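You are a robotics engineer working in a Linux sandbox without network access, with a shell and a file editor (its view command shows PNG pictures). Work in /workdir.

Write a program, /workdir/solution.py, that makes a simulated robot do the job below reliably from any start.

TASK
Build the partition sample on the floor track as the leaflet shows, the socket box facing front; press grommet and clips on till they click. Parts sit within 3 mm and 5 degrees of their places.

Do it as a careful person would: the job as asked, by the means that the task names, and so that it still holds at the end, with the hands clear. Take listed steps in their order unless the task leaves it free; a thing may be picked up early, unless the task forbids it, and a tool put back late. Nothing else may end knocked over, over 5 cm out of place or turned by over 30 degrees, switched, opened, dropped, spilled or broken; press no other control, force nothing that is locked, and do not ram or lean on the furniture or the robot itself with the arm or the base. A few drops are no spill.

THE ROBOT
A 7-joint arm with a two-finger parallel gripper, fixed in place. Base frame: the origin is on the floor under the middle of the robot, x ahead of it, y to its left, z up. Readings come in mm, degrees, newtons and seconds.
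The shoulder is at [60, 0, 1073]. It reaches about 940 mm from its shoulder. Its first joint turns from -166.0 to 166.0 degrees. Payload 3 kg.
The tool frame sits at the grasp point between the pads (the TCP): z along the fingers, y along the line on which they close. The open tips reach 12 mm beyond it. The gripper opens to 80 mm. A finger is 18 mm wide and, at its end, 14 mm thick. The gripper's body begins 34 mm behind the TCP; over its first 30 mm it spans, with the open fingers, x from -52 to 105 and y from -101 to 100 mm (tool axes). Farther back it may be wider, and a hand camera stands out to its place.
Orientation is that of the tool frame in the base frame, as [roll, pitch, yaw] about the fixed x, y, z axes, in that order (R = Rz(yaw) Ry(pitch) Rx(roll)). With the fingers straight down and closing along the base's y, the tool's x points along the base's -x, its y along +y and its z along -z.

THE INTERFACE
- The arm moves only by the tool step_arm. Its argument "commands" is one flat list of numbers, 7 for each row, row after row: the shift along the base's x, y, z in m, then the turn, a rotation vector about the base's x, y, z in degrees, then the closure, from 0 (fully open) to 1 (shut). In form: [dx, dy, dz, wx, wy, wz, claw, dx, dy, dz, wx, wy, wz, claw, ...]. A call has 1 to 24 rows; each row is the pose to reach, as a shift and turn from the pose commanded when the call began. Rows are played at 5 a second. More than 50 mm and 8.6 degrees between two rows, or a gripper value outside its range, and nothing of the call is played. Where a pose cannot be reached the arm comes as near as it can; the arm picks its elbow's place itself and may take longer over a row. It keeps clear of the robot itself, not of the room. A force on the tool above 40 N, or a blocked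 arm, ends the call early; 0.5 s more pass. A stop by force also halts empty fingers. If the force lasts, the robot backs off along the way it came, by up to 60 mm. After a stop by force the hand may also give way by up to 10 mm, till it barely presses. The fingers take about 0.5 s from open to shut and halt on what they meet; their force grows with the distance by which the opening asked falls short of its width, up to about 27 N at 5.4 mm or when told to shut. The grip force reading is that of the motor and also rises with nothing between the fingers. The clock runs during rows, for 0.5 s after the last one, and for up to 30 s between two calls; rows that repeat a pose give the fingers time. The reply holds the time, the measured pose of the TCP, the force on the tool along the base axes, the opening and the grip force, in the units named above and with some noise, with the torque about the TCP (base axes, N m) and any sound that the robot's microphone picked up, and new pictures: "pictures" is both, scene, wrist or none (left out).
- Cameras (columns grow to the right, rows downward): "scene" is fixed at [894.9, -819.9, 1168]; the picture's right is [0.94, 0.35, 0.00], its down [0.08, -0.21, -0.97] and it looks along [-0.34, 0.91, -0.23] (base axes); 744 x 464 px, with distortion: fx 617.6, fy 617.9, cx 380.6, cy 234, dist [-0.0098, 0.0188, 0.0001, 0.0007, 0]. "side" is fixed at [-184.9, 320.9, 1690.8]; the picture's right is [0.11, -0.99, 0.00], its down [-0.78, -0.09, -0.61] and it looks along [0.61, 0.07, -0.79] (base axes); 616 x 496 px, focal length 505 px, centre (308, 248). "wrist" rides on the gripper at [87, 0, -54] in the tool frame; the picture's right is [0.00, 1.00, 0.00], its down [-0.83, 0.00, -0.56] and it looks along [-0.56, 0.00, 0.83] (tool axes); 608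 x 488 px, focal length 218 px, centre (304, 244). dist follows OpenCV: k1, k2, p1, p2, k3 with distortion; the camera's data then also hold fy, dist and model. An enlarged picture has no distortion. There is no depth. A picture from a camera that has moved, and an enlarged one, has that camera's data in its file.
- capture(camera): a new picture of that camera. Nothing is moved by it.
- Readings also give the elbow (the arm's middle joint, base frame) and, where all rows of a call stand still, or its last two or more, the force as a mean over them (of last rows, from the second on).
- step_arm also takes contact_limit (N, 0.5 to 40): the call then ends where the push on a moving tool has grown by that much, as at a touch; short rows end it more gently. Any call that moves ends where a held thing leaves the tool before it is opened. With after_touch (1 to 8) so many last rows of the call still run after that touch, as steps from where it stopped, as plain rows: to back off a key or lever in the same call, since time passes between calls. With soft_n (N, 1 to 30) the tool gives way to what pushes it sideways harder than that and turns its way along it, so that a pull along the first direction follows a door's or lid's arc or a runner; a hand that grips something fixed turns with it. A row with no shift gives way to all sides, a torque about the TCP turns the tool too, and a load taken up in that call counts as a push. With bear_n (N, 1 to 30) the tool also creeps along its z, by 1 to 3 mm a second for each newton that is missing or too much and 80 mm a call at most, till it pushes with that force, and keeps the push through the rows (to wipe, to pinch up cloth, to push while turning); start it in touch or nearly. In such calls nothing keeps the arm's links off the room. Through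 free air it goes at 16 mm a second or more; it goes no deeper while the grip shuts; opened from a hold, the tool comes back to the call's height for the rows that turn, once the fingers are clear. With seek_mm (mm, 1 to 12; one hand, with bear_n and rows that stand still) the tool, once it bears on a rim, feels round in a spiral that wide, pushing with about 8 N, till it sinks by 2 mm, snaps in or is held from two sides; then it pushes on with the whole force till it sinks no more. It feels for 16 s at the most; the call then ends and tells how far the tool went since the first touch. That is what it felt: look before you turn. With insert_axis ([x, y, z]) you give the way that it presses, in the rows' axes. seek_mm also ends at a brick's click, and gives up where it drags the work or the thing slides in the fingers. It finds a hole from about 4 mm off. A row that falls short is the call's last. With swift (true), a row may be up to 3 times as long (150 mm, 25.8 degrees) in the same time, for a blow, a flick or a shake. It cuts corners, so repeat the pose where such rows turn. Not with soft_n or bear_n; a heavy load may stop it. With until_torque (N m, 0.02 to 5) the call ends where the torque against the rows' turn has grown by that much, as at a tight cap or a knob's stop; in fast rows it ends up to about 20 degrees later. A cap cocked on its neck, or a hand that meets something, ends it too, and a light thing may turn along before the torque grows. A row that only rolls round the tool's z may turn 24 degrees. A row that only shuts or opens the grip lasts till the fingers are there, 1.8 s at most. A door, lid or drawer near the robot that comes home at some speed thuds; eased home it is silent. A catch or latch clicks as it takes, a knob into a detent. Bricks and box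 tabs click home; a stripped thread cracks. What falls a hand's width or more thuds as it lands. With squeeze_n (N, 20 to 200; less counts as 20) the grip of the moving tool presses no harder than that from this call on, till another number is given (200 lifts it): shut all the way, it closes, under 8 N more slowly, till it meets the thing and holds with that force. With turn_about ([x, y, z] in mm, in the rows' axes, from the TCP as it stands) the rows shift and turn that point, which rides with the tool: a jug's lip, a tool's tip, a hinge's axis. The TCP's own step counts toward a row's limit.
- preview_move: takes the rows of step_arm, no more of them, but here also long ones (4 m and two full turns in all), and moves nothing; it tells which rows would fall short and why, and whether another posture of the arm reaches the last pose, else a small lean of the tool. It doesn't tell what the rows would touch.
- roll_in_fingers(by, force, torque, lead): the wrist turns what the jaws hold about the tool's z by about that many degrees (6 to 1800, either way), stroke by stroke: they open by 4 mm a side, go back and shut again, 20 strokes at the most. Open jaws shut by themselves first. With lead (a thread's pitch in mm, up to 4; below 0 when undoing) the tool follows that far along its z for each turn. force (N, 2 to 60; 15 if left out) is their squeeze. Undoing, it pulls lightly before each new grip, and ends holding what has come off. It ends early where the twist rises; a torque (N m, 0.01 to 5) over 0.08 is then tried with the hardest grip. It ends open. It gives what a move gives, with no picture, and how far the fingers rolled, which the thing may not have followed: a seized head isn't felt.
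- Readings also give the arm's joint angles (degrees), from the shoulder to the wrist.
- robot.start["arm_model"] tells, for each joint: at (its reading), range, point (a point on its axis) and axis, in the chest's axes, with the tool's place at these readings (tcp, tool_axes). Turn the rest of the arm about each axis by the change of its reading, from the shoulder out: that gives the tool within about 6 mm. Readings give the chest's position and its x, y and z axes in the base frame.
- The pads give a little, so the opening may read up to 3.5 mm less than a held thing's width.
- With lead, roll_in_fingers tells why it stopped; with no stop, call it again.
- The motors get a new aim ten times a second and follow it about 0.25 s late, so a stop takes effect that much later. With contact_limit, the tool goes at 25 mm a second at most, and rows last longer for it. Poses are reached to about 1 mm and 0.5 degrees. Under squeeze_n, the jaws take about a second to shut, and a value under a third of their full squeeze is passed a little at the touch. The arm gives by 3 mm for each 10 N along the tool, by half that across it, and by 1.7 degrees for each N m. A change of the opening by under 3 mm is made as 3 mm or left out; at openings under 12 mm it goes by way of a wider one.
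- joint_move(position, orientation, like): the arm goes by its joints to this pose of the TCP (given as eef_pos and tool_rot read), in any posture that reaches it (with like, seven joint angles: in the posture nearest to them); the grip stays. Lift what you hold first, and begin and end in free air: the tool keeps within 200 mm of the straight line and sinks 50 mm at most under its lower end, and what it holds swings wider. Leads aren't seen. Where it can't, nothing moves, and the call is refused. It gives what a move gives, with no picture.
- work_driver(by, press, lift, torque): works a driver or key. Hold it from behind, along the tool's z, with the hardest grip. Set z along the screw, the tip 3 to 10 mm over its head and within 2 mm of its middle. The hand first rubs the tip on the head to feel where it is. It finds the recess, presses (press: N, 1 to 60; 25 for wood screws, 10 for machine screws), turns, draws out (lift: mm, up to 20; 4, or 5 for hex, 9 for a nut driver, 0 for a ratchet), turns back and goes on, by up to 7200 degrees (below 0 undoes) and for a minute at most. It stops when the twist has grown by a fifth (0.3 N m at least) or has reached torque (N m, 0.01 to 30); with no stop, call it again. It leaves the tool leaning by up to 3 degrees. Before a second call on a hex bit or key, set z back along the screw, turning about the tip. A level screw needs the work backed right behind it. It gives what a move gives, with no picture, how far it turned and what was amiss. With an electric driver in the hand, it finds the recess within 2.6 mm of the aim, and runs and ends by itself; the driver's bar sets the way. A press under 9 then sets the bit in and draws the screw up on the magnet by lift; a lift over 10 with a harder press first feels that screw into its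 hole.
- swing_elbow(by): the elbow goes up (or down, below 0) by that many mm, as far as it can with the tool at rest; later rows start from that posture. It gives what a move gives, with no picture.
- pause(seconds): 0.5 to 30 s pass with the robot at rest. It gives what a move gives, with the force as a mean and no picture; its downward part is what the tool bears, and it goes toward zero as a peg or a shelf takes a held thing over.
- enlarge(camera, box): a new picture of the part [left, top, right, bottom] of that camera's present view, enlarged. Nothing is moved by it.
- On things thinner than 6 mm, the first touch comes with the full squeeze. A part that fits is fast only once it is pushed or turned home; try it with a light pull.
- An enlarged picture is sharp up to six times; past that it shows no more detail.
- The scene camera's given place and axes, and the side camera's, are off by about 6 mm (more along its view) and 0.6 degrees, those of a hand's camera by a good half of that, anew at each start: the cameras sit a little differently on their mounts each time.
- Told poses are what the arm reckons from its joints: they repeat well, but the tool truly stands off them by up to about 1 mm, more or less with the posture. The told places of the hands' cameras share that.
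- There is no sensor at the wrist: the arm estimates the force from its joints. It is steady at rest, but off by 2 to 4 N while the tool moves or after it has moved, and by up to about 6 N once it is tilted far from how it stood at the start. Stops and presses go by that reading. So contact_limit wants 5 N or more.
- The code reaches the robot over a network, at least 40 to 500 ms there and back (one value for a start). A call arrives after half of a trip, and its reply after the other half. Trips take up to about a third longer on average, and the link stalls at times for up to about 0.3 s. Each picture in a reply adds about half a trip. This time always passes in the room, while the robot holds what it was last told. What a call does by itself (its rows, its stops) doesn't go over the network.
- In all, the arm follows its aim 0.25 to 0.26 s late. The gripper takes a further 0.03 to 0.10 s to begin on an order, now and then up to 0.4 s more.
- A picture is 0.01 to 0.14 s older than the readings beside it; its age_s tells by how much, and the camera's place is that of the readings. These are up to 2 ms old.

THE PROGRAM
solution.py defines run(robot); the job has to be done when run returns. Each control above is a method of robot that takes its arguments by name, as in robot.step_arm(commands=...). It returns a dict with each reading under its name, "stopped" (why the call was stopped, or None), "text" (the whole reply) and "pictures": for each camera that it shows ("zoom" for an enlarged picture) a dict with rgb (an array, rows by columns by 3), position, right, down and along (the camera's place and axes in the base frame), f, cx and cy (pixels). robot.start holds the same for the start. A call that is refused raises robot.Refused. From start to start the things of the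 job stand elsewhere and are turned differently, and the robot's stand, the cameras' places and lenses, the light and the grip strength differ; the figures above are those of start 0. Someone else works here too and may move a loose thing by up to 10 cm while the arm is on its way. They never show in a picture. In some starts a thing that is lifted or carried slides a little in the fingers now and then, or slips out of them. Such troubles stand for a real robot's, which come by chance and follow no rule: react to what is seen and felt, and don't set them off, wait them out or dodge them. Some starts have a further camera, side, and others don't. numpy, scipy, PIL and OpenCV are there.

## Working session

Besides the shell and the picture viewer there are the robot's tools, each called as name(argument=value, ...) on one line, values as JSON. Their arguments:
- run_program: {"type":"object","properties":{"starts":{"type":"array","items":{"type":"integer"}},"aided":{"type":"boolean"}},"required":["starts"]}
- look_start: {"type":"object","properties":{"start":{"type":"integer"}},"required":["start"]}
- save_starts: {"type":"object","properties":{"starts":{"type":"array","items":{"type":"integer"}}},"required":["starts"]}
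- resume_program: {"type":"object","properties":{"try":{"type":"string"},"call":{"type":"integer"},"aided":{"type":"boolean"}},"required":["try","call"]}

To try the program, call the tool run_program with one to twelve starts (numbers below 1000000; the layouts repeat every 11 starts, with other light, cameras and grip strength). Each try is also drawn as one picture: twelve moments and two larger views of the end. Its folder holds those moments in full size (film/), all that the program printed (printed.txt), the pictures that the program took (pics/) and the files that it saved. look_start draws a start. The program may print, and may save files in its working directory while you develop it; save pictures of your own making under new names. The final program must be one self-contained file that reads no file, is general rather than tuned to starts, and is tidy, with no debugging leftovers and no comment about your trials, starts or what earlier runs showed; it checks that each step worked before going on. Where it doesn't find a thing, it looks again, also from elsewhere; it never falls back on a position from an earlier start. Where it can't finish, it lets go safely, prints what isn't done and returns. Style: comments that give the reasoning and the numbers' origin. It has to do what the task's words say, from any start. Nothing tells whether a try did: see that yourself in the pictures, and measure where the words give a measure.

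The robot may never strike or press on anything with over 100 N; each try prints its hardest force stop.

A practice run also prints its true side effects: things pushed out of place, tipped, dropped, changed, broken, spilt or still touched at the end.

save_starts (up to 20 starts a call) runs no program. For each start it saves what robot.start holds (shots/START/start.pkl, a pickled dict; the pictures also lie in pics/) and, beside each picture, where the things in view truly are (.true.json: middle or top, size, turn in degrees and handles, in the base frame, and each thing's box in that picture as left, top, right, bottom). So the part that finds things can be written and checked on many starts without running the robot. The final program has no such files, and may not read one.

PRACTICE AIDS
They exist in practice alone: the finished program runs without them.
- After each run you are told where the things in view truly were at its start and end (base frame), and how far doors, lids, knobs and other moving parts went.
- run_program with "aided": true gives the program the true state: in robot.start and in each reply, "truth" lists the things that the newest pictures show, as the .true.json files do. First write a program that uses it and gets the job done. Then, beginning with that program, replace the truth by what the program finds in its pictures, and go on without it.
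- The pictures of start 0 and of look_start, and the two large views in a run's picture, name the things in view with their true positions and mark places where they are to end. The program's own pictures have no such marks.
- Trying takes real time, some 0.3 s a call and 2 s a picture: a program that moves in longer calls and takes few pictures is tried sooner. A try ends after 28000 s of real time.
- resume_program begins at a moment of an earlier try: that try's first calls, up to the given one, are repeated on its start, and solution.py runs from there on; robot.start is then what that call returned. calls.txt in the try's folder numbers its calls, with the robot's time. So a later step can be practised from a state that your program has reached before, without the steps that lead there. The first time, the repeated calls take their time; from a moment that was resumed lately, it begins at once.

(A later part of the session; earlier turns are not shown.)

```bash
cd /workdir && cat src/h_grasp.py src/j_job.py
```

```text
# ---------------------------------------------------------------------------
# Choosing a grasp that suits both where a part is and where it is to go.
# ---------------------------------------------------------------------------

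SPARE = 16.0             # the fingers come down this much wider than the part
LET_GO = 7.0             # and open by this much to let go of it
STAND_OFF = 14.0         # the last look at a part is taken with the fingertips this far from it
# The hand's underside for a part between the fingers: from x, to x, and its z, with 3 mm to spare.
UNDERSIDE = (-24, 24, -31), (-56, -22, -39), (71, 116, -45), (-49, 49, -105)

Grasps = collections.namedtuple('Grasps', 'pose width depth touch size cost')
Plan = collections.namedtuple('Plan', 'cost grasp width depth goal number')


def pinch_grasps(shape, pinch, axes):
    """Slides the pads over a pinch's faces, from every direction."""
    cell = max(0.75, np.sqrt(np.ptp(pinch.xs) * np.ptp(pinch.zs)) / 45)
    xs, zs = (np.linspace(*span, 2 * int(np.ptp(span) / cell) + 1)[1::2] for span in (pinch.xs, pinch.zs))
    face = block(xs, [0], zs)
    cell_area = np.ptp(pinch.xs) * np.ptp(pinch.zs) / len(face)
    for lean, flip in itertools.product(range(0, 360, 10 if pinch.round else 5), (0, 180)):
        tool = pointing_down(flip, lean)
        seen, body = apply(inv(tool), face), apply(inv(axes @ tool), shape.skeleton)
        beside = body[(np.abs(body[:, 1]) > pinch.width / 2 + 1) & (np.abs(body[:, 1]) < pinch.width / 2 + 34)]
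        low, high = seen[:, 0].min(), seen[:, 0].max()
        for x in np.linspace(low, high, 2 * (3 if pinch.round else 13) + 1)[1:-1]:
            strip = seen[np.abs(seen[:, 0] - x) < 9]
            deepest = min([beside[np.abs(beside[:, 0] - x) < 11.2, 2].min(initial=np.inf) - 14]
                          + [body[(body[:, 0] > x + a) & (body[:, 0] < x + b), 2].min(initial=np.inf) - z
                             for a, b, z in UNDERSIDE])
            for depth in (7, 9.5, 12, 16, 22):
                z = strip[:, 2].min() - cell / 2 + depth - 12
                under = strip[np.abs(strip[:, 2] - z - 3) < 9]
                if z > deepest or len(under) * cell_area < 45:
                    continue
                touch = under.mean(0)
                size = np.linalg.norm(under - touch, axis=1).mean()
                # Prefer much of the pad in touch, about its middle, and a reserve for sliding.
                cost = (pinch.cost + 120 / (len(under) * cell_area) + 8 / depth
                        + ((touch[0] - x) / 4) ** 2 + ((touch[2] - z - 3) / 7) ** 2)
                yield axes @ tool @ shift(x, 0, z), pinch.width, depth, apply(axes @ tool, touch), size, cost


@functools.lru_cache(maxsize=None)
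def grasps_of(kind):
    """All the ways to pinch a kind of part, in its own frame."""
    found = [grasp for pinch in kind.pinches for spin in (range(0, 180, 15) if pinch.round and kind is BOX else [0])
             for grasp in pinch_grasps(kind.shape, pinch, turn('z', spin) @ pinch.axes)]
    return Grasps(*map(np.array, zip(*found)))


def fouls(kind, grasp, width):
    """True if the open fingers would meet the part itself, say the bridge beside a clip's leg."""
    return any(clearance([Thing(fingers(round(width + wider)), grasp)], [Thing(kind.shape, np.eye(4))], 2) < 1.5
               for wider in (LET_GO, SPARE))


# A few points on the hand's underside, and on a fingertip whose pad lies at y = 0.
PROBES = np.vstack([PALM.skeleton, CAMERA.skeleton])
PROBES = PROBES[np.unique((PROBES / 22).round(), axis=0, return_index=True)[1]]
PROBES = PROBES[PROBES[:, 2] > -130]
TIP = block(both(9), (0, 14), [12])


class Relief:
    """The heights of things on a 3 mm grid: a rough test of very many poses of the hand at once."""

    def __init__(self, things, bench):
        corners = [apply(thing.pose, thing.shape.corners) for thing in things]
        self.low = np.vstack(corners).min(0)[:2] - 9
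        self.heights = np.zeros(self.cells(np.vstack(corners)).max(0) + 4)
        for thing, points in zip(things, corners):
            (left, near), (right, far) = self.cells(points).min(0), self.cells(points).max(0) + 1
            grid = block(self.low[0] + 3 * np.arange(left, right), self.low[1] + 3 * np.arange(near, far), [bench])
            back, sky = inv(thing.pose), 1e6
            share = thing.shape.cut(apply(back, (*thing.middle[:2], bench + sky)), apply(back, grid), 0.5)
            patch = self.heights[left:right, near:far]
            np.maximum(patch, (bench + sky * (1 - np.minimum(share, 2))).reshape(patch.shape), out=patch)

    def cells(self, points):
        return np.round((points[..., :2] - self.low) / 3).astype(int)

    def clear(self, tools, openings):
        tips = [(TIP + openings[:, None, None] * (0, 0.5, 0)) * (1, side, 1) for side in both(1)]
        points = np.concatenate(tips + [np.broadcast_to(PROBES, (len(tools),) + PROBES.shape)], axis=1)
        points = points @ tools[:, :3, :3].transpose(0, 2, 1) + tools[:, None, :3, 3]
        cells = np.clip(self.cells(points), 0, np.array(self.heights.shape) - 1)
        return (points[..., 2] > self.heights[cells[..., 0], cells[..., 1]]).all(1)


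class Planner(Surveyor):

    def __init__(self, robot):
        super().__init__(robot)
        self.shunned = []        # tool poses at which something went wrong; the next try is to differ

    def awkwardness(self, kind, grasps, pose):
        """For each grasp, how bad it is with the part at this pose; inf if the hand would meet the bench."""
        up = pose[2] @ grasps.pose                  # the tool's axes' heights, and its own
        tilt = np.degrees(np.arccos(np.clip(-up[:, 2], -1, 1)))
        body = (up[:, :3] @ np.vstack([PALM.corners, CAMERA.corners]).T).min(1)
        tips = 12 * up[:, 2] - 9 * np.abs(up[:, 0]) - (grasps.width / 2 + SPARE / 2 + 14) * np.abs(up[:, 1])
        spare = up[:, 3] - self.bench + np.minimum(body - 1.5, tips)
        lever = np.linalg.norm(np.cross(grasps.touch - kind.shape.middle, pose[2, :3]), axis=1)
        cost = (tilt / 25) ** 2 + 0.2 * kind.heft * lever / grasps.size + np.maximum(0, 4 - spare) / 4
        return np.where((tilt < 62) & (spare > 1.5), cost, np.inf)

    def rated(self, kind, grasps, poses, wider, relief):
        """The awkwardness of every grasp at each of these poses; inf where it is plainly out of reach or blocked."""
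        known, costs = {}, np.full((len(poses), len(grasps.pose)), np.inf)
        for row, pose in zip(costs, poses):
            key = pose[2].round(2).tobytes()
            if key not in known:
                known[key] = self.awkwardness(kind, grasps, pose)
            some = np.flatnonzero(known[key] < np.inf)
            some = some[self.chain.may_reach(pose @ grasps.pose[some])]
            some = some[relief.clear(pose @ grasps.pose[some], np.minimum(80, grasps.width[some] + wider))]
            row[some] = known[key][some]
        return costs

    def best_tool(self, tools, costs, width, depth, rise, things, margin=1.0):
        """Of these tool poses, the one that the hand can best come to, leave, and rise from
        by rise mm, with margin mm to spare: its cost and its number."""
        tried = np.flatnonzero(costs < np.inf)
        best = np.inf, None
        if not len(tried):
            return best
        backs = tools[tried] @ shift(z=-depth - STAND_OFF)
        joints, reached = self.chain.solve(np.vstack([tools[tried], shift(z=rise) @ tools[tried], backs]))
        joints = joints.reshape(3, -1, 7)
        costs = np.where(reached.reshape(3, -1).all(0), costs[tried] + 0.27 * self.chain.strain(joints).sum(0), np.inf)
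        for failed in self.shunned:
            costs += [8 * np.exp(-np.sum((np.array(apart(failed, tool)) / 20) ** 2)) for tool in tools[tried]]
        for n in np.argsort(costs):
            if costs[n] + 0.3 >= best[0]:
                break
            tool, back = tools[tried[n]], backs[n]
            ways = [tool, between(tool, back, 0.5)] + [shift(z=z) @ back for z in (0, 30, 60, 90)]
            least = min(10.0, self.arm_room(joints[:, n], things) - 10)
            for pose in ways + [shift(z=z) @ tool for z in range(20, int(rise), 20)]:
                least = clearance(hand_at(pose, width), things + [STAND], least) if least >= margin else least
            if least >= margin:
                best = min(best, (costs[n] + 3 / (least - margin + 1), tried[n]), key=lambda option: option[0])
        return best

    def plan(self, part, things, goals, entry=10.0):
        """The best grasp for bringing part, among things, to one of the goals from entry mm above it."""
        kind, grasps, relief = part.kind, grasps_of(part.kind), Relief(things, self.bench)
        starts, goals = part.pose @ np.array(kind.twins), np.array(goals)
        taking = self.rated(kind, grasps, starts, SPARE, relief)
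        some = taking.min(0) < np.inf
        grasps, taking = Grasps(*(field[some] for field in grasps)), taking[:, some]
        putting = 1.5 * self.rated(kind, grasps, goals, LET_GO, relief)
        bound = grasps.cost + taking.min(0) + putting.min(0) + 0.6
        # Grasps from one direction and near each other mostly fare alike, so each family sends three at a time.
        sent, queue, best = collections.Counter(), [], None
        for i in np.argsort(bound)[:np.isfinite(bound).sum()]:
            family = np.r_[grasps.pose[i, :3, :3].ravel() * 20, grasps.pose[i, :3, 3] / 25].round().astype(int).tobytes()
            queue.append((sent[family] // 3, bound[i], i))
            sent[family] += 1
        queue = (i for _, _, i in sorted(queue) if not fouls(kind, grasps.pose[i], grasps.width[i]))
        for tries, i in enumerate(queue):
            if tries >= 250 or best and (tries >= 40 or bound[i] >= best.cost):
                break
            pose, width, depth = grasps.pose[i], grasps.width[i], grasps.depth[i]
            take, s = self.best_tool(starts @ pose, taking[:, i], min(80, width + SPARE), depth, 35, things)
            if s is not None:
                put, g = self.best_tool(goals @ pose, putting[:, i], width + LET_GO, depth, entry + 30, things)
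                if grasps.cost[i] + take + put < (best.cost if best else np.inf):
                    twin = kind.twins[s]
                    best = Plan(grasps.cost[i] + take + put, twin @ pose, width, depth, goals[g] @ inv(twin), g)
        return best

    def spots(self, kind, rest, things):
        """Places on the bench where a part so turned has room, the roomiest and handiest first: poses
        on the bench's top. The bench runs along the floor track and lies under all that has stood on it."""
        floor, (low, high) = self.floor(), self.trodden
        grid = block(np.arange(low[0] + 40, high[0] - 40, 20), np.arange(low[1] + 40, high[1] - 40, 20), [0])
        points = apply(floor, grid + (0, 0, 10))
        room = np.min([t.shape.gap(apply(inv(t.pose), points)) for t in things], axis=0)
        worth = np.minimum(room, 190) - 0.3 * np.abs(np.linalg.norm((points - self.chain.shoulder)[:, :2], axis=1) - 540)
        found, places = [], []
        for i in np.argsort(-worth):
            if len(found) < 3 and room[i] > 30 and all(np.linalg.norm(grid[i] - other) > 90 for other in found):
                found.append(grid[i])
        for spot, yaw in itertools.product(found, range(0, 360, 30)):
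            lying = shift(*spot) @ turn('z', yaw) @ kind.resting(rest)
            inner = apply(lying, kind.shape.core.corners)[:, :2]
            if (inner > low).all() and (inner < high).all() and clearance([Thing(kind.shape, floor @ lying)], things, 12) >= 12:
                places.append(floor @ shift(*spot) @ turn('z', yaw))
        return places

    def free_poses(self, kind, rests, things):
        return [place @ kind.resting(rest) for rest in rests for place in self.spots(kind, rest, things)]

    def stages(self, kind, goals):
        """The ways in which a part can lie on the bench: how many carries each is from the goals, the
        turn, and the turns from which it can be let go. A clip rocks onto its legs from a lean of
        25 degrees (its middle of mass is 24 mm over feet 22 mm long), so 12 are safe."""
        leans = [np.eye(4)] + [turn(axis, a) for axis in 'xy' for a in both(12) if kind in (CLIP, GROMMET)]
        left = [(rest, [lean @ rest for lean in leans]) for rest in kind.lies]
        grasps, found = grasps_of(kind), []
        useful = np.any([(goal @ grasps.pose)[:, 2, 2] < -np.cos(np.radians(35)) for goal in goals], axis=0)
        for carries in (1, 2, 3):
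            next_to = [stage for stage in left
                       if (useful & (self.awkwardness(kind, grasps, self.floor() @ kind.resting(stage[0])) < np.inf)).any()]
            left = [stage for stage in left if not any(stage is other for other in next_to)]
            for rest, releases in next_to:
                found.append((carries, rest, releases))
                for release in releases:
                    useful = useful | (self.awkwardness(kind, grasps, self.floor() @ kind.resting(release)) < np.inf)
        return found

    def detour(self, part, things, goals, entry, most):
        """The first carry of a way that sets part down, so many times at most, and takes it anew:
        its plan and where the part will lie."""
        kind = part.kind
        for carries, rest, releases in self.stages(kind, goals):
            places = self.spots(kind, rest, things) if carries <= most else []
            for _ in range(4):
                stops = [place @ kind.resting(release) for place in places for release in releases]
                plan = stops and self.plan(part, things, stops)
                if not plan:
                    break
                place = places[plan.number // len(releases)]
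                there = Part(kind, place @ kind.resting(rest) @ inv(stops[plan.number]) @ plan.goal)
                if (self.plan(there, things, goals, entry) if carries == 1
                        else self.detour(there, things, goals, entry, carries - 1)):
                    return plan, there.pose
                places = [other for other in places if apart(place, other)[1] > 35]
        return None


# ---------------------------------------------------------------------------
# The job.
# ---------------------------------------------------------------------------

PATIENCE = 10            # troubles at one step of the leaflet before giving up


class Builder(Handler):

    def done(self, place):
        return place.name in self.built and (not place.clicks or place.name in self.clicked)

    def carry(self, part, plan, lies):
        trace('detour', part.kind.name, 'cost %.1f' % plan.cost, plan.width, plan.depth, plan.grasp[:3, 3])  # DEV
        self.take(part, plan)
        self.set_down(plan.goal, lies)

    def move_aside(self, part):
        """Sets a part that is in the way on a free spot; False if it can't be taken."""
        goals = self.free_poses(part.kind, part.kind.rests, self.things()) if part.kind not in BOARDS else []
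        plan = goals and self.plan(part, self.things([part]), goals)
        if plan:
            self.carry(part, plan, plan.goal)
        return bool(plan)

    def bring_nearer(self, board, cost):
        """A board that can only be reached at one end would swing in the fingers. It is
        moved to the rack's other slot if that is clearly easier; False if it isn't."""
        slots = [slot for slot in self.slots if has_room(Part(board.kind, slot), self.loose())]
        plan = self.plan(board, self.things([board]), slots, RACK.high[2]) if slots else None
        if plan and plan.cost < cost - 4:
            self.carry(board, plan, plan.goal)
            return True
        return False

    def fetch(self, place):
        """Takes a part for this place. One that lies the wrong way is first set down so
        that it can be taken well; if that won't do, it is brought into the open or a neighbour makes room."""
        goals = self.goals(place)
        for part in self.loose():
            if self.in_sample(part) and part.kind is not place.kind:
                self.move_aside(part)
        for most in (3, 2, 1, 0):
            parts = [part for part in self.loose() if part.kind is place.kind]
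            parts = [part for part in parts if self.in_sample(part)] or parts
            plans = [(self.plan(part, self.things([part]), goals, place.entry), part) for part in parts]
            plans = [pair for pair in plans if pair[0]]
            if plans:
                plan, part = min(plans, key=lambda pair: pair[0].cost)
                if most and part.kind in BOARDS and self.bring_nearer(part, plan.cost):
                    continue
                trace('plan', place.name, 'cost %.1f' % plan.cost, plan.width, plan.depth, plan.grasp[:3, 3])  # DEV
                return self.take(part, plan)
            detours = ((part, self.detour(part, self.things([part]), goals, place.entry, carries))
                       for carries in range(1, most + 1) for part in parts)
            part, detour = next((pair for pair in detours if pair[1]), (None, None))
            if not detour:
                break
            self.carry(part, *detour)
        gaps = [(clearance([part], parts, 130), part) for part in self.loose()]
        any(self.move_aside(part) for gap, part in sorted(gaps, key=lambda pair: pair[0]) if gap < 130)
        raise Trouble('there was no way to take the %s' % place.kind.name)

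    def mend(self, place):
        """A part that sits too high is pressed down lightly; one that is still off is put in anew,
        twice at the most and if it can be taken at all."""
        name = place.name
        if not self.sits(name) and self.offset(name)[0][2] > 1.5:
            self.press(name, 1.5, 8)
        for _ in range(2):
            part = self.built[name]
            plan = not self.sits(name) and self.plan(part, self.things([part]), self.goals(place), place.entry)
            if plan:
                self.take(part, plan)
                self.put(place)

    def work(self, place):
        """One step of the leaflet."""
        trace('=====', place.name)  # DEV
        name = place.name
        if name not in self.built:
            self.clicked.discard(name)
            self.fetch(place)
            self.put(place)
        if not place.clicks:
            self.mend(place)
        # The robot stops a push at 40 N. Only a brisker one carries on to the 45 N that a fit may take.
        for step in (2, 7):
            if not self.done(place):
                self.press(name, step, 45)
        trace('offset', name, *self.offset(name))  # DEV
        if not self.done(place):
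            self.forget(self.built[name])        # so that it is put on anew
            raise Trouble('it did not click')

    def recover(self):
        """Gets the hand clear and empty, and finds what has gone missing."""
        if self.held and not self.holding():
            self.lose(self.held)
        self.rise(self.tallest + 20)
        if self.held:
            self.check_hold(self.still_photo(self.held))
            self.park()
        self.find_lost()

    def build(self):
        views = self.survey()
        with contextlib.suppress(Trouble):
            self.feel_height(views)
        troubles, upset = collections.Counter(), bool(self.lost)
        while not all(map(self.done, PLACES)):
            place = next(place for place in PLACES if not self.done(place))
            try:
                if upset:
                    self.recover()
                upset = False
                self.work(place)
            except Trouble as trouble:
                print('%s: %s' % (place.name, trouble))
                trace('TROUBLE', trouble, self.arm.stopped)  # DEV
                troubles[place.name] += 1
                if troubles[place.name] == PATIENCE:
                    return
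                if self.aim is not None and not self.lost:
                    self.shunned.append(self.aim)
                upset, self.aim = True, None

    def withdraw(self):
        """Leaves the hand empty and clear of everything."""
        arm = self.arm
        if self.held and self.holding():
            with contextlib.suppress(Trouble):
                self.park()
        if self.held:
            arm.feel(shift(z=self.bench - lowest(self.moving(arm.pose))) @ arm.pose, limit=6)
            self.let_go(arm.pose @ self.held.pose)
        self.rise(280)


def run(robot):
    builder = Builder(robot)
    try:
        builder.build()
    except (Trouble, robot.Refused) as trouble:
        print('stopped: %s' % trouble)
    with contextlib.suppress(robot.Refused):
        builder.withdraw()
    for place in PLACES:
        if not builder.done(place):
            print('not done: %s' % place.name)
        elif not builder.sits(place.name):
            print('may be off its place: %s' % place.name)
    trace('cpu', time.process_time())  # DEV
```

```bash
cd /workdir && cat src/i_handle.py src/z_dev.py
```

```text
# ---------------------------------------------------------------------------
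# Taking a part, setting it down, putting it in and pressing it home.
# ---------------------------------------------------------------------------

# A part can slide between the pads, along the tool's x and z, and swing about the line between them.
SLIDES = block(np.arange(-9, 9.1, 1.5), np.arange(-6, 15.1, 1.5), np.arange(-21, 21.1, 1.5))
SLIDE_MOVES = np.array([shift(x, 0, z) @ turn('y', angle) for x, z, angle in SLIDES])
# Where to aim (mm) at each try to get a part in. The closest fits leave 0.6 mm a side.
DITHER = (0, 0), (0, 0), (0.9, 0), (-0.9, 0), (0, 0.9), (0, -0.9), (1.9, 0), (-1.9, 0), (0, 1.9), (0, -1.9)
# The task allows 3 mm and 5 degrees; the rest is left for errors of measuring.
NEAR_ENOUGH = 2.2, 3.5


class Handler(Planner):

    def __init__(self, robot):
        super().__init__(robot)
        self.hold = None         # the plan by which the held part was taken
        self.grip_width = 0.0
        self.origins = []        # where it can go back to
        self.slots = []          # the poses from which boards have been taken out of the rack
        self.aim = None          # the tool pose that the work at hand leads to
        self.clicked = set()     # the names of the places whose parts have clicked home

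    def in_room(self, part):
        return Thing(part.shape, self.arm.pose @ part.pose) if part.held else part

    def in_sample(self, part):
        return (np.abs(apply(inv(self.home), part.middle)[:2]) < BASE.shape.high[:2]).all()

    def goals(self, place):
        return self.home @ shift(z=place.loose) @ place.pose @ np.array(place.kind.twins)

    def still_photo(self, *things, margin=8.0):
        self.arm.rest()
        return self.arm.photo(outline(*map(self.in_room, things), margin=margin))

    def feel_height(self, views):
        """The pictures leave a doubt of 2 mm about how far the fingertips lie ahead of the camera.
        A light touch on a block of the floor track (20 mm high) settles it."""
        arm = self.arm
        tools = np.array([self.home @ shift(x, 0, 20 + 12) @ pointing_down(yaw) for x in both(55.5) for yaw in range(0, 360, 30)])
        number = self.best_tool(shift(z=5) @ tools, np.zeros(len(tools)), 0, 0, 25, self.things(), 4)[1]
        if number is None:
            return
        self.travel(shift(z=30) @ tools[number])
        touched = arm.feel(shift(z=6) @ tools[number]) and not arm.feel(shift(z=-8) @ tools[number], 1)
        error = arm.pose[2, 3] - tools[number, 2, 3]
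        trace('felt', touched, error, self.home[2, 3] + error, arm.force)  # DEV
        arm.line(shift(z=30) @ tools[number], 10)
        if touched and abs(error) < 4:
            calibrate(self.base, views, self.things(), arm.mount, self.home[2, 3] + error)
            self.home, self.bench = self.base.pose, self.floor()[2, 3]
            for thing in self.things([self.base]):
                thing.pose = shift(z=error) @ thing.pose

    def confirm(self, part, view):
        """Measures a part anew where it stood; one that isn't there any more is lost."""
        others = self.things()
        was = part.pose  # DEV
        fit([(part, level_axes(part), (2, 2, 0.5, 0.7, 0.7, 2))], [view], others)
        trace('confirm', part.kind.name, six(inv(was) @ part.pose), agreement(part, [view], others), '%.2f' % worth(part, [view], others), view.number)  # DEV
        seen = agreement(part, [view], others, 0.7)
        if seen.count > 25 and seen.share < DOUBTFUL:
            self.lose(part)
            raise Trouble('the %s is not where it was' % part.kind.name)

    def take(self, part, plan):
        """Looks from above, looks again from close by, and only then closes in and grips."""
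        arm, name = self.arm, part.kind.name

        def tool(back=0.0):
            return part.pose @ plan.grasp @ shift(z=-back)

        back, self.aim = plan.depth + STAND_OFF, tool()
        arm.grip(plan.width + SPARE)
        height = max(self.tallest + 20, lowest(self.moving(tool(back))) - self.bench + 40)
        up = self.ascent(tool(back), height, step=5)
        if not up:
            raise Trouble('the %s is out of reach' % name)
        self.travel(up[0][-1])
        view = self.still_photo(part, margin=90)
        if not self.review([view]):
            raise Trouble('something near the %s has been moved' % name)
        self.confirm(part, view)
        if not arm.follow([shift(*tool(back)[:3, 3] - up[0][0][:3, 3]) @ pose for pose in up[0][::-1]], contact_limit=8):
            raise Trouble('the hand met something on its way to the %s' % name)
        self.confirm(part, self.still_photo(part))
        if not (arm.feel(tool(back), 5) and arm.feel(tool(), 3)):
            arm.line(tool(back), 10)
            raise Trouble('the fingers met something at the %s' % name)
        arm.settle(tool())
        # The squeeze is at its full 27 N when the opening asked is 5.4 mm short.
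        arm.grip(plan.width - 6 if plan.width > 20 else 0)
        trace('grip', name, plan.width, arm.width, arm.squeeze, arm.force, 'off', six(inv(tool()) @ arm.pose))  # DEV
        if not max(1, plan.width - 4.5) < arm.width < plan.width + 2:
            arm.grip(plan.width + SPARE)
            arm.line(tool(back), 10)
            raise Trouble('the fingers did not close on the %s as they should' % name)
        self.origins = [] if self.in_sample(part) else [part.pose @ twin for twin in part.kind.twins]
        self.slots += self.origins if part.kind in BOARDS else []
        self.forget(part)
        self.held, self.hold, self.grip_width = part, plan, arm.width
        # The pads centre the part between them; in their plane it stays where it was.
        miss = untwist(inv(tool()) @ arm.pose) * (1, 0, 1, 0, 1, 0)
        part.pose, part.held = inv(plan.grasp @ twist(miss)), True
        if not arm.line(shift(z=35) @ arm.pose, 6):
            raise Trouble('the %s did not come away' % name)
        self.check_hold(self.still_photo(part))

    def holding(self):
        """Empty fingers close on to the opening asked."""
        return self.arm.width > self.grip_width - 1.5

    def check_hold(self, view):
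        """Measures how the part sits between the fingers, in which it may have slid."""
        part = self.held
        if not self.holding():
            raise Trouble('the %s slipped out of the fingers' % part.kind.name)
        others, pads = self.things(), inv(part.pose) @ shift(z=12 - min(self.hold.depth, 18) / 2)
        options = [Thing(part.shape, part.pose, True) for _ in range(3)]
        search(options[2], pads, SLIDE_MOVES, [view], others)
        # The flat pads let it neither roll nor turn much; a little is left for errors of the camera's seat.
        fit([(options[0], pads, (1.5, 0.8, 1.5, 0.1, 2, 0.7))], [view], others, (1.0, 0.5, 0.25))
        for option in options[1:]:
            fit([(option, pads, (3, 0.8, 3, 0.1, 3, 0.7))], [view], others)
        seen = [agreement(option, [view], others) for option in options]
        ways = [np.linalg.norm(apply(option.pose - part.pose, part.shape.corners), axis=1).max() for option in options]
        # A slide has to do better than chance could, and a picture that shows next to nothing proves none.
        scores = [share - 0.8 / np.sqrt(count + 1) * min(1.5, way / 6) for (share, count, _), way in zip(seen, ways)]
        best = np.argmax(scores) if seen[0].count > 20 else 0
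        trace('hold', part.kind.name, six(options[best].pose @ inv(part.pose)), '%.2f %d' % seen[best][:2], view.number, self.arm.width, 'SLID' * int(ways[best] > 4), best, np.round(scores, 2))  # DEV
        part.pose = options[best].pose

    def let_go(self, lies):
        """Opens the fingers, draws them back and rises; the part is expected at lies."""
        arm, part = self.arm, self.held
        self.held, part.held, part.pose = None, False, lies
        arm.grip(max(self.hold.width + LET_GO, 14))      # under 12 mm the fingers overshoot
        arm.line(arm.pose @ shift(z=-self.hold.depth - STAND_OFF), 5)
        arm.line(shift(z=30) @ arm.pose, 15)

    def set_down(self, goal, lies):
        """Puts the held part on the bench at goal, from which it settles to lies."""
        arm, part = self.arm, self.held

        def tool(height):
            """If making up for a slide would take the hand into the bench, the part is set down askew."""
            for share in np.linspace(0, 1, 6):
                pose = goal @ between(inv(part.pose), self.hold.grasp, share)
                pose = shift(z=lowest([Thing(part.shape, goal)]) - lowest([Thing(part.shape, pose @ part.pose)])) @ pose
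                if lowest(hand_at(pose, self.hold.width + LET_GO)) > self.bench + 1:
                    break
            return shift(z=height) @ pose

        self.aim = tool(0)
        self.travel(tool(35))
        self.check_hold(self.still_photo(part))
        if not (arm.feel(tool(35)) and arm.feel(tool(6))):
            raise Trouble('the %s met something as it was set down' % part.kind.name)
        arm.feel(tool(-0.3), 1.5)
        trace('set down', six(inv(goal) @ arm.pose @ part.pose), arm.stopped, arm.force)  # DEV
        self.still_photo(part)  # DEV
        self.let_go(lies)
        view = self.still_photo(part, margin=30)
        seat(part, [view], self.things(), 8)
        trace('lies', six(inv(lies) @ part.pose))  # DEV
        self.confirm(part, view)

    def best_goal(self, goals, entry, costs=0.0):
        """The number of the goal that suits the held part best as it really sits in the fingers, if any does.
        The hand's shape is rounded outward, so a millimetre of overlap is allowed."""
        part, hold = self.held, self.hold
        grasp = Grasps(*(np.array([field]) for field in (inv(part.pose), hold.width, hold.depth, part.shape.middle, 1, 0)))
        costs = costs + np.concatenate([self.awkwardness(part.kind, grasp, goal) for goal in goals])
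        return self.best_tool(goals @ inv(part.pose), costs, hold.width + LET_GO, hold.depth, entry + 30, self.things(), -1)[1]

    def park(self):
        """Puts the held part back where it was taken from, or else on a free spot. A board needs its rack."""
        kind, goals = self.held.kind, list(self.origins)
        goals += self.free_poses(kind, kind.lies, self.things()) if kind not in BOARDS else []
        number = self.best_goal(np.array(goals), 10, np.arange(len(goals)) >= len(self.origins)) if goals else None
        if number is None:
            raise Trouble('there is nowhere to put the %s down' % kind.name)
        self.hold = self.hold._replace(grasp=inv(self.held.pose))
        self.set_down(goals[number], goals[number])

    def refit(self, views, names):
        """The arm's reckoning is off by up to 1 mm, differently in each posture. So the sample,
        and these parts of it, are measured anew from the posture in which the work is done."""
        own = {name: inv(self.base.pose) @ part.pose for name, part in self.built.items()}
        self.base.pose = self.home
        others = self.things() + ([self.held] if self.held else [])
        fit([(self.base, np.eye(4), (0.6, 0.6, 0.4, 0.04, 0.04, 0.1))], views, others, (1.0, 0.5, 0.25))
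        trace('base', six(inv(self.home) @ self.base.pose), agreement(self.base, views, others), [v.number for v in views])  # DEV
        for name, part in self.built.items():
            part.pose = self.base.pose @ own[name]
        for name in names:
            fit([(self.built[name], np.eye(4), (1, 1, 0.7, 0.7, 0.7, 1))], views, others, (1.5, 1.0, 0.5, 0.25))
            trace('  ', name, six(inv(self.base.pose @ PLACE[name].pose) @ self.built[name].pose), agreement(self.built[name], views, others))  # DEV

    def guidance(self, place):
        """How far the parts that guide this one stand off their places where it meets them (x, y)."""
        mouth = place.pose[:3, 3] + (0, 0, place.entry)
        offsets = []
        for name in place.guides:
            guide, home = self.built[name], PLACE[name].pose
            point = np.clip(apply(inv(home), mouth), guide.shape.low, guide.shape.high)
            offsets.append(apply(inv(self.base.pose) @ guide.pose, point) - apply(home, point))
        return np.mean(offsets, axis=0)[:2] * place.along if offsets else np.zeros(2)

    def put(self, place):
        """Lowers the held part into its place by sight, ready to stop at a touch, and lets go."""
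        arm, part = self.arm, self.held
        number = self.best_goal(self.goals(place), place.entry)
        if number is None:
            raise Trouble('the %s has slid too far in the fingers' % part.kind.name)
        # Name the part's axes anew, so that the chosen twin is the place's own pose.
        twin = part.kind.twins[number]
        part.pose, self.aim = part.pose @ inv(twin), self.goals(place)[number] @ inv(part.pose)
        target = Thing(part.shape, self.home @ place.pose)

        def tool(height, aside=(0, 0)):
            return self.base.pose @ shift(*aside, height) @ place.pose @ inv(part.pose)

        # The part hides much of its place, so look from beside it first: on its own side, or else the robot's.
        side = np.sign(place.pose[1, 3] or apply(inv(self.home), self.chain.shoulder)[1]) * (120 if part.kind is HEAD else 60)
        beside = []
        if self.chain.solve([tool(place.entry + 30, (0, side))])[1][0]:
            self.travel(tool(place.entry + 30, (0, side)))
            beside = [self.still_photo(self.base, target, *(self.built[name] for name in place.guides))]
            self.refit(beside, place.guides)
        self.travel(tool(place.entry + 30))
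        clicks = arm.clicks
        for dither in DITHER:
            arm.line(tool(place.entry + 12), 8)
            view = self.still_photo(part, target, margin=20)
            self.check_hold(view)
            self.refit(beside + [view], place.guides)
            if self.lower(place, tool, self.guidance(place) + dither):
                break
            if not arm.line(shift(z=tool(place.entry + 12)[2, 3] - arm.pose[2, 3]) @ arm.pose, 8):
                raise Trouble('the %s is jammed' % place.name)
        else:
            raise Trouble('the %s does not go in' % place.name)
        self.let_go(arm.pose @ part.pose if place.clicks else self.base.pose @ place.pose)
        self.built[place.name] = part
        if arm.clicks > clicks:
            self.clicked.add(place.name)
        self.measure(place.name)

    def lower(self, place, tool, aim):
        """One try to get the held part in, slowest at the mouth; True if it is deep enough to be let go."""
        arm, part = self.arm, self.held
        # A board comes down 3 mm clear of the frame, and meets its rail and end stops (22 mm high) last.
        outward = np.array([0, np.sign(place.pose[1, 3])])
        mouth = 24 if part.kind in BOARDS else place.entry
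        above = np.r_[np.arange(place.entry + 8, mouth + 5, -4.5), mouth + 4]
        below = np.r_[np.arange(mouth + 2.5, mouth - 4, -1.5), np.arange(mouth - 4, 0, -4.5)]
        below = np.r_[below[below > place.loose + 4], place.loose + np.array([4, 2.5, 1, -0.3, -1.2])]
        above, below = ([tool(height, aim + outward * np.interp(height, (34, 50), (0.3, 3))) for height in heights]
                        for heights in (above, below))
        if arm.follow(above, contact_limit=8):
            arm.settle(above[-1])
            arm.follow(below, contact_limit=8)
        trace('down', place.name, 'aim', aim, 'height %.1f' % ((inv(self.base.pose) @ arm.pose @ part.pose)[2, 3] - place.pose[2, 3]), arm.stopped, arm.force, arm.torque, arm.width, arm.clicks)  # DEV
        # A long part that catches at one end swings in the fingers before the arm feels anything.
        self.check_hold(self.still_photo(part))
        corners = part.shape.corners
        heights = (apply(inv(self.base.pose) @ arm.pose @ part.pose, corners) - apply(place.pose, corners))[:, 2]
        trace('heights', heights.min(), heights.mean(), heights.max())  # DEV
        return heights.mean() < place.loose + 3 and heights.max() < place.loose + 4.5

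    def press(self, name, step, most):
        """Presses on a part's top with both fingertips, side by side across the sample. Each step (mm)
        adds about 2.5 N for each mm; it ends at a click, at most newtons, or at the robot's own stop."""
        arm, part = self.arm, self.built[name]
        top = apply(part.pose, (0, 0, part.shape.high[2]))
        opening = max(0, np.ptp(part.shape.corners[:, 1]) - 20)
        tools = np.array([shift(*top) @ shift(z=12) @ pointing_down(heading(self.home[:3, 0]) + yaw) for yaw in (0, 180)])
        number = self.best_tool(shift(z=3) @ tools, np.zeros(2), opening, 0, 25, self.things([part]))[1]
        if number is None:
            raise Trouble('there is no room to press the %s' % name)
        arm.grip(opening)
        self.travel(shift(z=25) @ tools[number])
        arm.settle(shift(z=3) @ tools[number])
        clicks, idle = arm.clicks, arm.rest()[2]
        for _ in range(int(40 / step)):
            moved = arm.follow([shift(z=-step) @ arm.pose])
            trace('press', name, 'over home %.2f' % (arm.pose[2, 3] - 12 - apply(self.base.pose @ PLACE[name].pose, (0, 0, part.shape.high[2]))[2]), arm.force, arm.stopped, arm.clicks)  # DEV
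            if not moved or arm.clicks > clicks or arm.force[2] - idle > most:
                break
        if arm.clicks > clicks:
            self.clicked.add(name)
        part.pose = self.base.pose @ PLACE[name].pose
        arm.line(shift(z=55) @ tools[number], 10)
        self.measure(name)

    def measure(self, name):
        """Sees how a part sits from where the hand has risen, and in case of doubt from two more sides.
        A board is seen edge-on from there, which always leaves doubt."""
        part = self.built[name]
        start, views = part.pose, [self.still_photo(part, margin=40)]
        self.refit(views, [name])
        seen = agreement(part, views, self.things(), 0.7)
        if self.sits(name) and seen.share > SURE and part.kind not in BOARDS:
            return
        views += self.look(part.middle, outline(part, margin=40), [(60, -15, 280), (-60, -15, 280)])
        self.refit(views, [])
        part.pose = start
        if not locate(part, views, self.things()):
            self.lose(part)
            raise Trouble('the %s did not stay in its place' % name)
        trace('MEASURED', name, *self.offset(name), agreement(part, views, self.things()), [v.number for v in views])  # DEV

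    def offset(self, name):
        """How far a part of the sample is from its place: its middle's shift, and its turn."""
        part, home = self.built[name], self.base.pose @ PLACE[name].pose
        return apply(inv(home), part.middle) - part.shape.middle, apart(home, part.pose)[1]

    def sits(self, name):
        way, angle = self.offset(name)
        return np.linalg.norm(way) < NEAR_ENOUGH[0] and angle < NEAR_ENOUGH[1]


import pickle, time  # DEV
KNOWN = {'text', 'time_s', 'eef_pos', 'tool_rot', 'wrist_force', 'ft_torque', 'width', 'grasp_force', 'joint angles', 'elbow', 'chest position', 'chest axes', 'pictures', 'truth', 'arm_model', 'mean force', "joints allow a turn about the tool's z of"}  # DEV
KEPT = []; TRACE = 'trace.txt'  # DEV
np.set_printoptions(precision=2, suppress=True, linewidth=170)  # DEV
def trace(*a):  # DEV
    if a[0] != 'reply' or a[1]: print(*a, file=open(TRACE, 'a'))  # DEV
def keep(view, reply):  # DEV
    KEPT.append(1); view.number = len(KEPT)  # DEV
    pic = dict(reply['pictures']['zoom']); pic['rgb'] = cv2.imencode('.png', pic['rgb'])[1]  # DEV
    with open('views.pkl', 'ab') as f: pickle.dump((pic, view.tool, view.width, view.mount.six.copy() if view.mount else None, reply.get('truth')), f)  # DEV
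def truth_parts(truth):  # DEV
    K = {'steel': STUD, 'wool': WOOL, 'blue': BOX, 'head': HEAD, 'white': CONDUIT, 'green': GREEN, 'pink': PINK, 'black': GROMMET, 'orange': CLIP}  # DEV
    out = []  # DEV
    for t in truth:  # DEV
        if t['name'].split()[0] not in K: continue  # DEV
        k = K[t['name'].split()[0]]; P = shift(*t['centre'][:2], t['foot_top_z'][0] - 0.5) @ turn('z', t['yaw'])  # DEV
        if k is CLIP and t['tilt'] > 45: P = P @ shift(z=11) @ turn('y', 90) @ shift(0, 0, -15.5)  # DEV
        out.append(Part(k, P))  # DEV
    return out  # DEV
def six(T): return untwist(T) * [1, 1, 1, 57.3, 57.3, 57.3]  # DEV
```

```bash
cd /workdir && cat t31.py t32.py drops.py x_drop.py dev.py log.sh
```

```text
from drops import *
import dev
if len(sys.argv)>12: dev.trace=lambda *a:None
sel=[int(a) for a in sys.argv[1:]]
for k,d in enumerate(load_drops()):
    if sel and k not in sel or not d['truth']: continue
    t=time.time(); kind=d['kind']; tr=d['truth']
    last=shift(*d['spot'][:2,3]-d['home'][:2,3],150)@d['home']@turn('z',4)
    P=hunt_fallen(kind,d['views'],d['things'],d['spot'],220,last)
    print(k,d['name'],'off %.0f tilt %d'%(np.linalg.norm((tr['centre']-d['spot'][:3,3])[:2]),tr['tilt']),*['| err %.1f tilt %.0f w %.2f'%(np.linalg.norm(p.middle-tr['centre']),np.degrees(np.arccos(np.clip(p.pose[2,2],-1,1))),worth(p,d['views'],d['things'])) for p in P[:2]],'lead %.1f'%fit_freely(P[0],d["views"],d["things"],d["bench"]) if P else '','%.0fs'%(time.time()-t),flush=True)
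    if P: pickle.dump(P[0].pose,open(f'v/fallen{k}.pkl','wb'))
from drops import *
import dev
dev.trace=lambda *a:None; dev.has_room=lambda *a:True
sel=[int(a) for a in sys.argv[1:]]; rows=[]
for k,d in enumerate(load_drops()):
    if k not in sel: continue
    kind=d['kind']; last=shift(*d['spot'][:2,3]-d['home'][:2,3],150)@d['home']@turn('z',4)
    p=hunt_fallen(kind,d['views'],d['things'],d['spot'],220,last)[0]
    print(k,[(getattr(getattr(t,'kind',0),'name','rack' if t.shape is RACK else 'prop'),round(clearance([p],[t],6))) for t in d['things'] if clearance([p],[t],6)<5])
    r=max(45,kind.shape.radius*1.15); P=p.middle+block(both(r),both(r),[0])*.75; row=[]
    for v in d['views'][:5]:
        keep=v.rgb; v.image; v.grain; v.rgb=overlay(v,[p],d['things'],.7); row.append(crop(v,P,300)); v.rgb=keep
    while len(row)<5: row.append(row[0]*0)
    rows.append(np.hstack(row))
cv2.imwrite('v/a.png',cv2.cvtColor(np.vstack(rows),cv2.COLOR_RGB2BGR))
from dev import *
KINDS={k.name:k for k in (BASE,LEAFLET,HOLDER,STUD,WOOL,BOX,HEAD,GROMMET,CONDUIT,GREEN,PINK,CLIP)}
TN={'stud':'steel','wool':'wool','box':'blue','head track':'head','conduit':'white','green board':'green','pink board':'pink','grommet':'black','clip':'orange'}
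def load_drops(run='016',starts=(0,2,3,5,7,8,9,10)):
    for n in starts:
        V=loadviews(f'{run}_start{n}'); f=open(f'/workdir/runs/{run}_start{n}/drops.pkl','rb'); earlier=[]
        while True:
            try: name,nums,spot,bench,tint,home,things=pickle.load(f)
            except EOFError: break
            vs=[V[k-1] for k in nums]
            for v in vs: v.mount.tint=tint
            T=[Thing(RACK,p) if k=='rack' else Thing(PROP,p) if k=='prop' else Part(KINDS[k],p) for k,p in things if k!='blob']
            kind=PLACE[name].kind
            tr=[t for v in vs for t in (v.truth or []) if t['name'].split()[0]==TN[kind.name]]
            tr=[t for t in tr if all(np.linalg.norm(np.array(t['centre'])-o.middle)>15 for o in T if getattr(o,'kind',None) is kind)]
            yield dict(n=n,name=name,kind=kind,views=vs,spot=spot,bench=bench,home=home,things=T,truth=tr[0] if tr else None)
if __name__=='__main__':
    ims=[]
    for k,d in enumerate(load_drops()):
        t=d['truth']; print(k,d['n'],d['name'],t and (apply(inv(d['home']),t['centre']).round(),t['tilt'],t['foot_top_z']))
        if t:
            c=np.array(t['centre']); r=max(70,d['kind'].shape.radius*1.1); P=c+block(both(r),both(r),[0])*.8
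            v=max(d['views'],key=lambda v:v.shows(c+block(both(20),both(20),(0,10)),d['things']).sum()+.1*v.inside(v.project(P)[0]).sum())
            im=crop(v,P,210); cv2.putText(im,'%d %s'%(k,d['name']),(3,12),0,.45,(255,255,0)); ims.append(im)
    while len(ims)%7: ims.append(ims[0]*0)
    cv2.imwrite('v/a.png',cv2.cvtColor(np.vstack([np.hstack(ims[k:k+7]) for k in range(0,len(ims),7)]),cv2.COLOR_RGB2BGR))


# DEV harness: lets parts go in mid-carry to gather pictures of fallen parts.
_follow = Arm.follow
def follow(self, poses, **options):
    poses = list(poses)
    if getattr(self, 'drop', None) is not None and len(poses) > 3:
        n = int(self.drop * (len(poses) - 1)); self.drop = None
        real, asked, count = self.robot, self.opening, [0]
        class Wrap:
            def step_arm(s, commands, **k):
                rows = np.array(commands).reshape(-1, 7)
                for row in rows:
                    if count[0] >= n: row[6] = max(0, 1 - (self.width + 10) / 80) if count[0] < n + 3 else row[6]
                    count[0] += 1
                return real.step_arm(commands=[float(v) for v in rows.ravel()], **k)
        self.robot = Wrap()
        try: ok = _follow(self, poses + poses[-1:] * 3, **options)
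        finally: self.robot = real
        self.grip(asked); self.dropped_at = poses[n][:3, 3]
        return ok
    return _follow(self, poses, **options)
Arm.follow = follow


def gather_drops(robot):
    b = Builder(robot); views = b.survey(); b.feel_height(views); arm = b.arm
    rng = np.random.default_rng(int(abs(robot.start['eef_pos'][0] * 10 + robot.start['pictures']['wrist']['rgb'].sum())))
    k = rng.choice([0, 1, 2, 3, 5, 6, 6, 8, 8])
    for i, place in enumerate(PLACES):
        try:
            if i < k:
                b.work(place); continue
            if place.name == 'right clip' or i > k + 5: break
            b.fetch(place); part = b.held
            goal = b.goals(place)[b.best_goal(b.goals(place), place.entry) or 0]
            arm.drop = rng.uniform(0.35, 1)
            b.travel(shift(z=place.entry + 30) @ goal @ inv(part.pose))
            arm.drop = None
            b.parts.remove(part); b.held = None; arm.grip(0); b.rise(230)
            spot = shift(*arm.dropped_at[:2], b.bench)
            vs = b.look(spot[:3, 3], apply(spot, drum(200, (0, 130))), [(0, 20, 400), (60, -5, 400), (-60, -5, 400), (120, 0, 400), (-120, 0, 400)])
            truth = robot.capture(camera='wrist').get('truth')
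            pickle.dump((place.name, [v.number for v in vs], spot, b.bench, arm.mount.tint, b.home,
                         [(getattr(getattr(t, 'kind', None), 'name', 'rack' if t.shape is RACK else 'prop' if t.shape is PROP else 'blob'), t.pose) for t in b.things()]), open('drops.pkl', 'ab'))
            trace('DROPPED', place.name, apply(inv(b.home), arm.dropped_at), [v.number for v in vs])
            b.fixtures.append(Thing(Shape([block(both(40), both(40), (0, 60))]), spot))
        except Trouble as trouble:
            trace('TROUBLE', trouble); arm.drop = None
            if b.held: b.held = None; arm.grip(80)
            b.rise(230)
run = gather_drops
import glob,pickle,sys,time
for f in sorted(glob.glob('/workdir/src/*.py')): exec(compile(open(f).read(),f,'exec'))
from mont import mont
TRACE='/dev/stdout'
np.set_printoptions(precision=2,suppress=True,linewidth=170)
def overlay(view,things,others=(),slack=0.4,k=1,crop=False):
    im=cv2.resize(view.rgb,None,fx=k,fy=k,interpolation=cv2.INTER_CUBIC)
    for th in things:
        t=Trace(th,view,others,1.0)
        if not t.count: continue
        m,w,_=t.match(slack)
        for p,ww in zip(t.pixels,w):
            c=tuple(int(x) for x in ((p+.5)*k-.5)*16)
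            cv2.circle(im,c,14,(0,255,0) if ww>.3 else (255,0,0),-1,cv2.LINE_AA,4)
    return im
def oldviews(S,mount):
    out=[]
    for s in S:
        T=np.eye(4);T[:3,:3]=s['R'];T[:3,3]=s['p']
        out.append(View(s['pic'],mount,T,80))
    return out
def section(views,pose,axis,rng,a,b,k=12,step=2.0):
    """votes for edges parallel to axis, over the cross-section a x b"""
    oth=[i for i in range(3) if i!=axis]
    A,Bv=np.meshgrid(np.arange(a[0],a[1],1/k),np.arange(b[1],b[0],-1/k))
    tot=np.zeros(A.shape);cnt=np.zeros(A.shape)
    for v in views:
        g=cv2.GaussianBlur(v.image,(0,0),.7)
        acc=np.zeros(A.shape+(3,));n=np.zeros(A.shape)
        for t in np.arange(rng[0],rng[1],step):
            L=np.zeros(A.shape+(3,));L[...,axis]=t;L[...,oth[0]]=A;L[...,oth[1]]=Bv
            px,_=v.project(apply(pose,L)); L[...,axis]+=1
            tg=unit(v.project(apply(pose,L))[0]-px); nr=tg[...,::-1]*(-1,1)
            ok=v.inside(px)
            acc+=(read(g,px+.5*nr)-read(g,px-.5*nr))*ok[...,None]; n+=ok
        e=np.linalg.norm(acc,axis=2)/np.maximum(n,1)
        e=e/(e+.04)
        tot+=e*(n>2);cnt+=(n>2)
    im=tot/np.maximum(cnt,1); im=(np.clip(im/im.max(),0,1)**2*255).astype(np.uint8)
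    im=cv2.cvtColor(im,cv2.COLOR_GRAY2RGB)
    st=5 if k>=8 else 10
    for x in range(int(np.ceil(a[0]/st))*st,int(a[1]),st):
        px=int((x-a[0])*k); im[::6,px]=(255,0,0); cv2.putText(im,str(x),(px-10,10),0,.35,(255,255,0))
    for y in range(int(np.floor(b[0]/st)+1)*st,int(b[1]),st):
        py=int((b[1]-y)*k); im[py,::6]=(255,0,0); cv2.putText(im,str(y),(0,py),0,.35,(255,255,0))
    return im
def edge_offsets(thing,views,others=(),slack=.6):
    """per-edge offsets (thing frame) and ring radius changes"""
    tr=[t for t in (Trace(thing,v,others,2.5*slack) for v in views) if t.count]
    M=thing.shape.marks
    for ln in np.unique(M[:,6]):
        mk=M[M[:,6]==ln]; ring=np.ptp(mk[:,3])>.5; c=mk[:,:3].mean(0)
        J=[];r=[];w=[]
        for t in tr:
            m,ww,seen=t.match(slack); s=t.line==ln
            own=(t.slopes(seen)@(inv(t.view.camera)@thing.pose_in(t.view))[:3,:3])[s]
            J.append(np.c_[own,(own*unit(t.local[s]-c)).sum(1)*ring]);r.append(m[s]);w.append(ww[s])
        J=np.vstack(J);r=np.concatenate(r);w=np.concatenate(w)
        if not len(w): print(int(ln),'unseen',c); continue
        ww=w
        for _ in range(6):
            x=np.linalg.solve(J.T@(J*ww[:,None])+.05*np.eye(4),J.T@(ww*r)); e=r-J@x; ww=np.sqrt(w)/(1+(e/.15)**2)
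        print(int(ln),'ring' if ring else 'line',c,('r=%.2f'%np.linalg.norm(mk[0,:3]-c)) if ring else 'xyz'[np.abs(mk[0,3:6]).argmax()],'->',c+x[:3],('r=%.2f'%(np.linalg.norm(mk[0,:3]-c)+x[3])) if ring else '','n',len(w),'w %.2f'%w.mean(),'mad %.2f'%np.median(np.abs(e[w>.1])) if (w>.1).any() else '')
def loadviews(d,mount=None):
    out=[]
    with open(glob.glob(f'/workdir/runs/{d}/views.pkl' if 'start' in d else f'/workdir/runs/{d}*/views.pkl')[0],'rb') as f:
        while True:
            try: pic,tool,width,six,truth=pickle.load(f)
            except EOFError: break
            pic['rgb']=cv2.imdecode(pic['rgb'],1)
            m=mount
            if m is None and six is not None: m=Mount(); m.six=six
            v=View(pic,m,tool,width); v.truth=truth; v.number=len(out)+1; out.append(v)
    return out
import json
class FakeRobot:
    def __init__(s,n): s.start=pickle.load(open(f'/workdir/shots/{n}/start.pkl','rb'))
def shot_truth(n):
    tr={}
    for f in glob.glob(f'/workdir/shots/{n}/pics/*.true.json'):
        for t in json.load(open(f))['things']: tr[(t['name'],tuple(t['centre']))]=t
    return list(tr.values())
def survey_of(n):
    pose,s,tr=pickle.load(open('/workdir/cal10.pkl','rb'))[n]; mount=Mount(); mount.six=s
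    return loadviews(f'010_start{n}',mount),Part(BASE,pose),truth_parts(tr),tr
def crop(view,points,size=300):
    px=view.project(points)[0]; c=(px.min(0)+px.max(0))/2; r=np.ptp(px,axis=0).max()/2
    k=size/2/r; M=np.array([[k,0,size/2-k*c[0]],[0,k,size/2-k*c[1]]])
    return cv2.warpAffine(view.rgb,M,(size,size),flags=cv2.INTER_CUBIC)
def ortho(view,pose,a,b,k=4):
    """picture of the plane z=0 of pose"""
    A,Bv=np.meshgrid(np.arange(a[0],a[1],1/k),np.arange(b[1],b[0],-1/k))
    px=view.project(apply(pose,np.dstack([A,Bv,0*A])))[0]
    im=np.ascontiguousarray(read(view.rgb,px)); st=10 if k>=4 else 20 if k>=2 else 50
    for x in range(int(np.ceil(a[0]/st))*st,int(a[1]),st):
        p=int((x-a[0])*k); im[::8,p]=(255,0,0); cv2.putText(im,str(x),(p-10,10),0,.35,(255,255,0))
    for y in range(int(np.floor(b[0]/st)+1)*st,int(b[1]),st):
        p=int((b[1]-y)*k); im[p,::8]=(255,0,0); cv2.putText(im,str(y),(0,p),0,.35,(255,255,0))
    return im
#!/bin/bash
cat runs/$1/trace.txt | grep -v "^travel\|^reply {'stopped': None" | sed 's/np.float64(\([0-9.]\{3,4\}\)[0-9]*)/\1/g; s/: the force on the tool changed by as much.*as far along as the tool got//; s/Agreement(share=\(0.[0-9][0-9]\)[0-9]*, count=\([0-9]*\), offered=\([0-9]*\))/A(\1 \2\/\3)/g; s/  */ /g' | cut -c1-${2:-170}
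```

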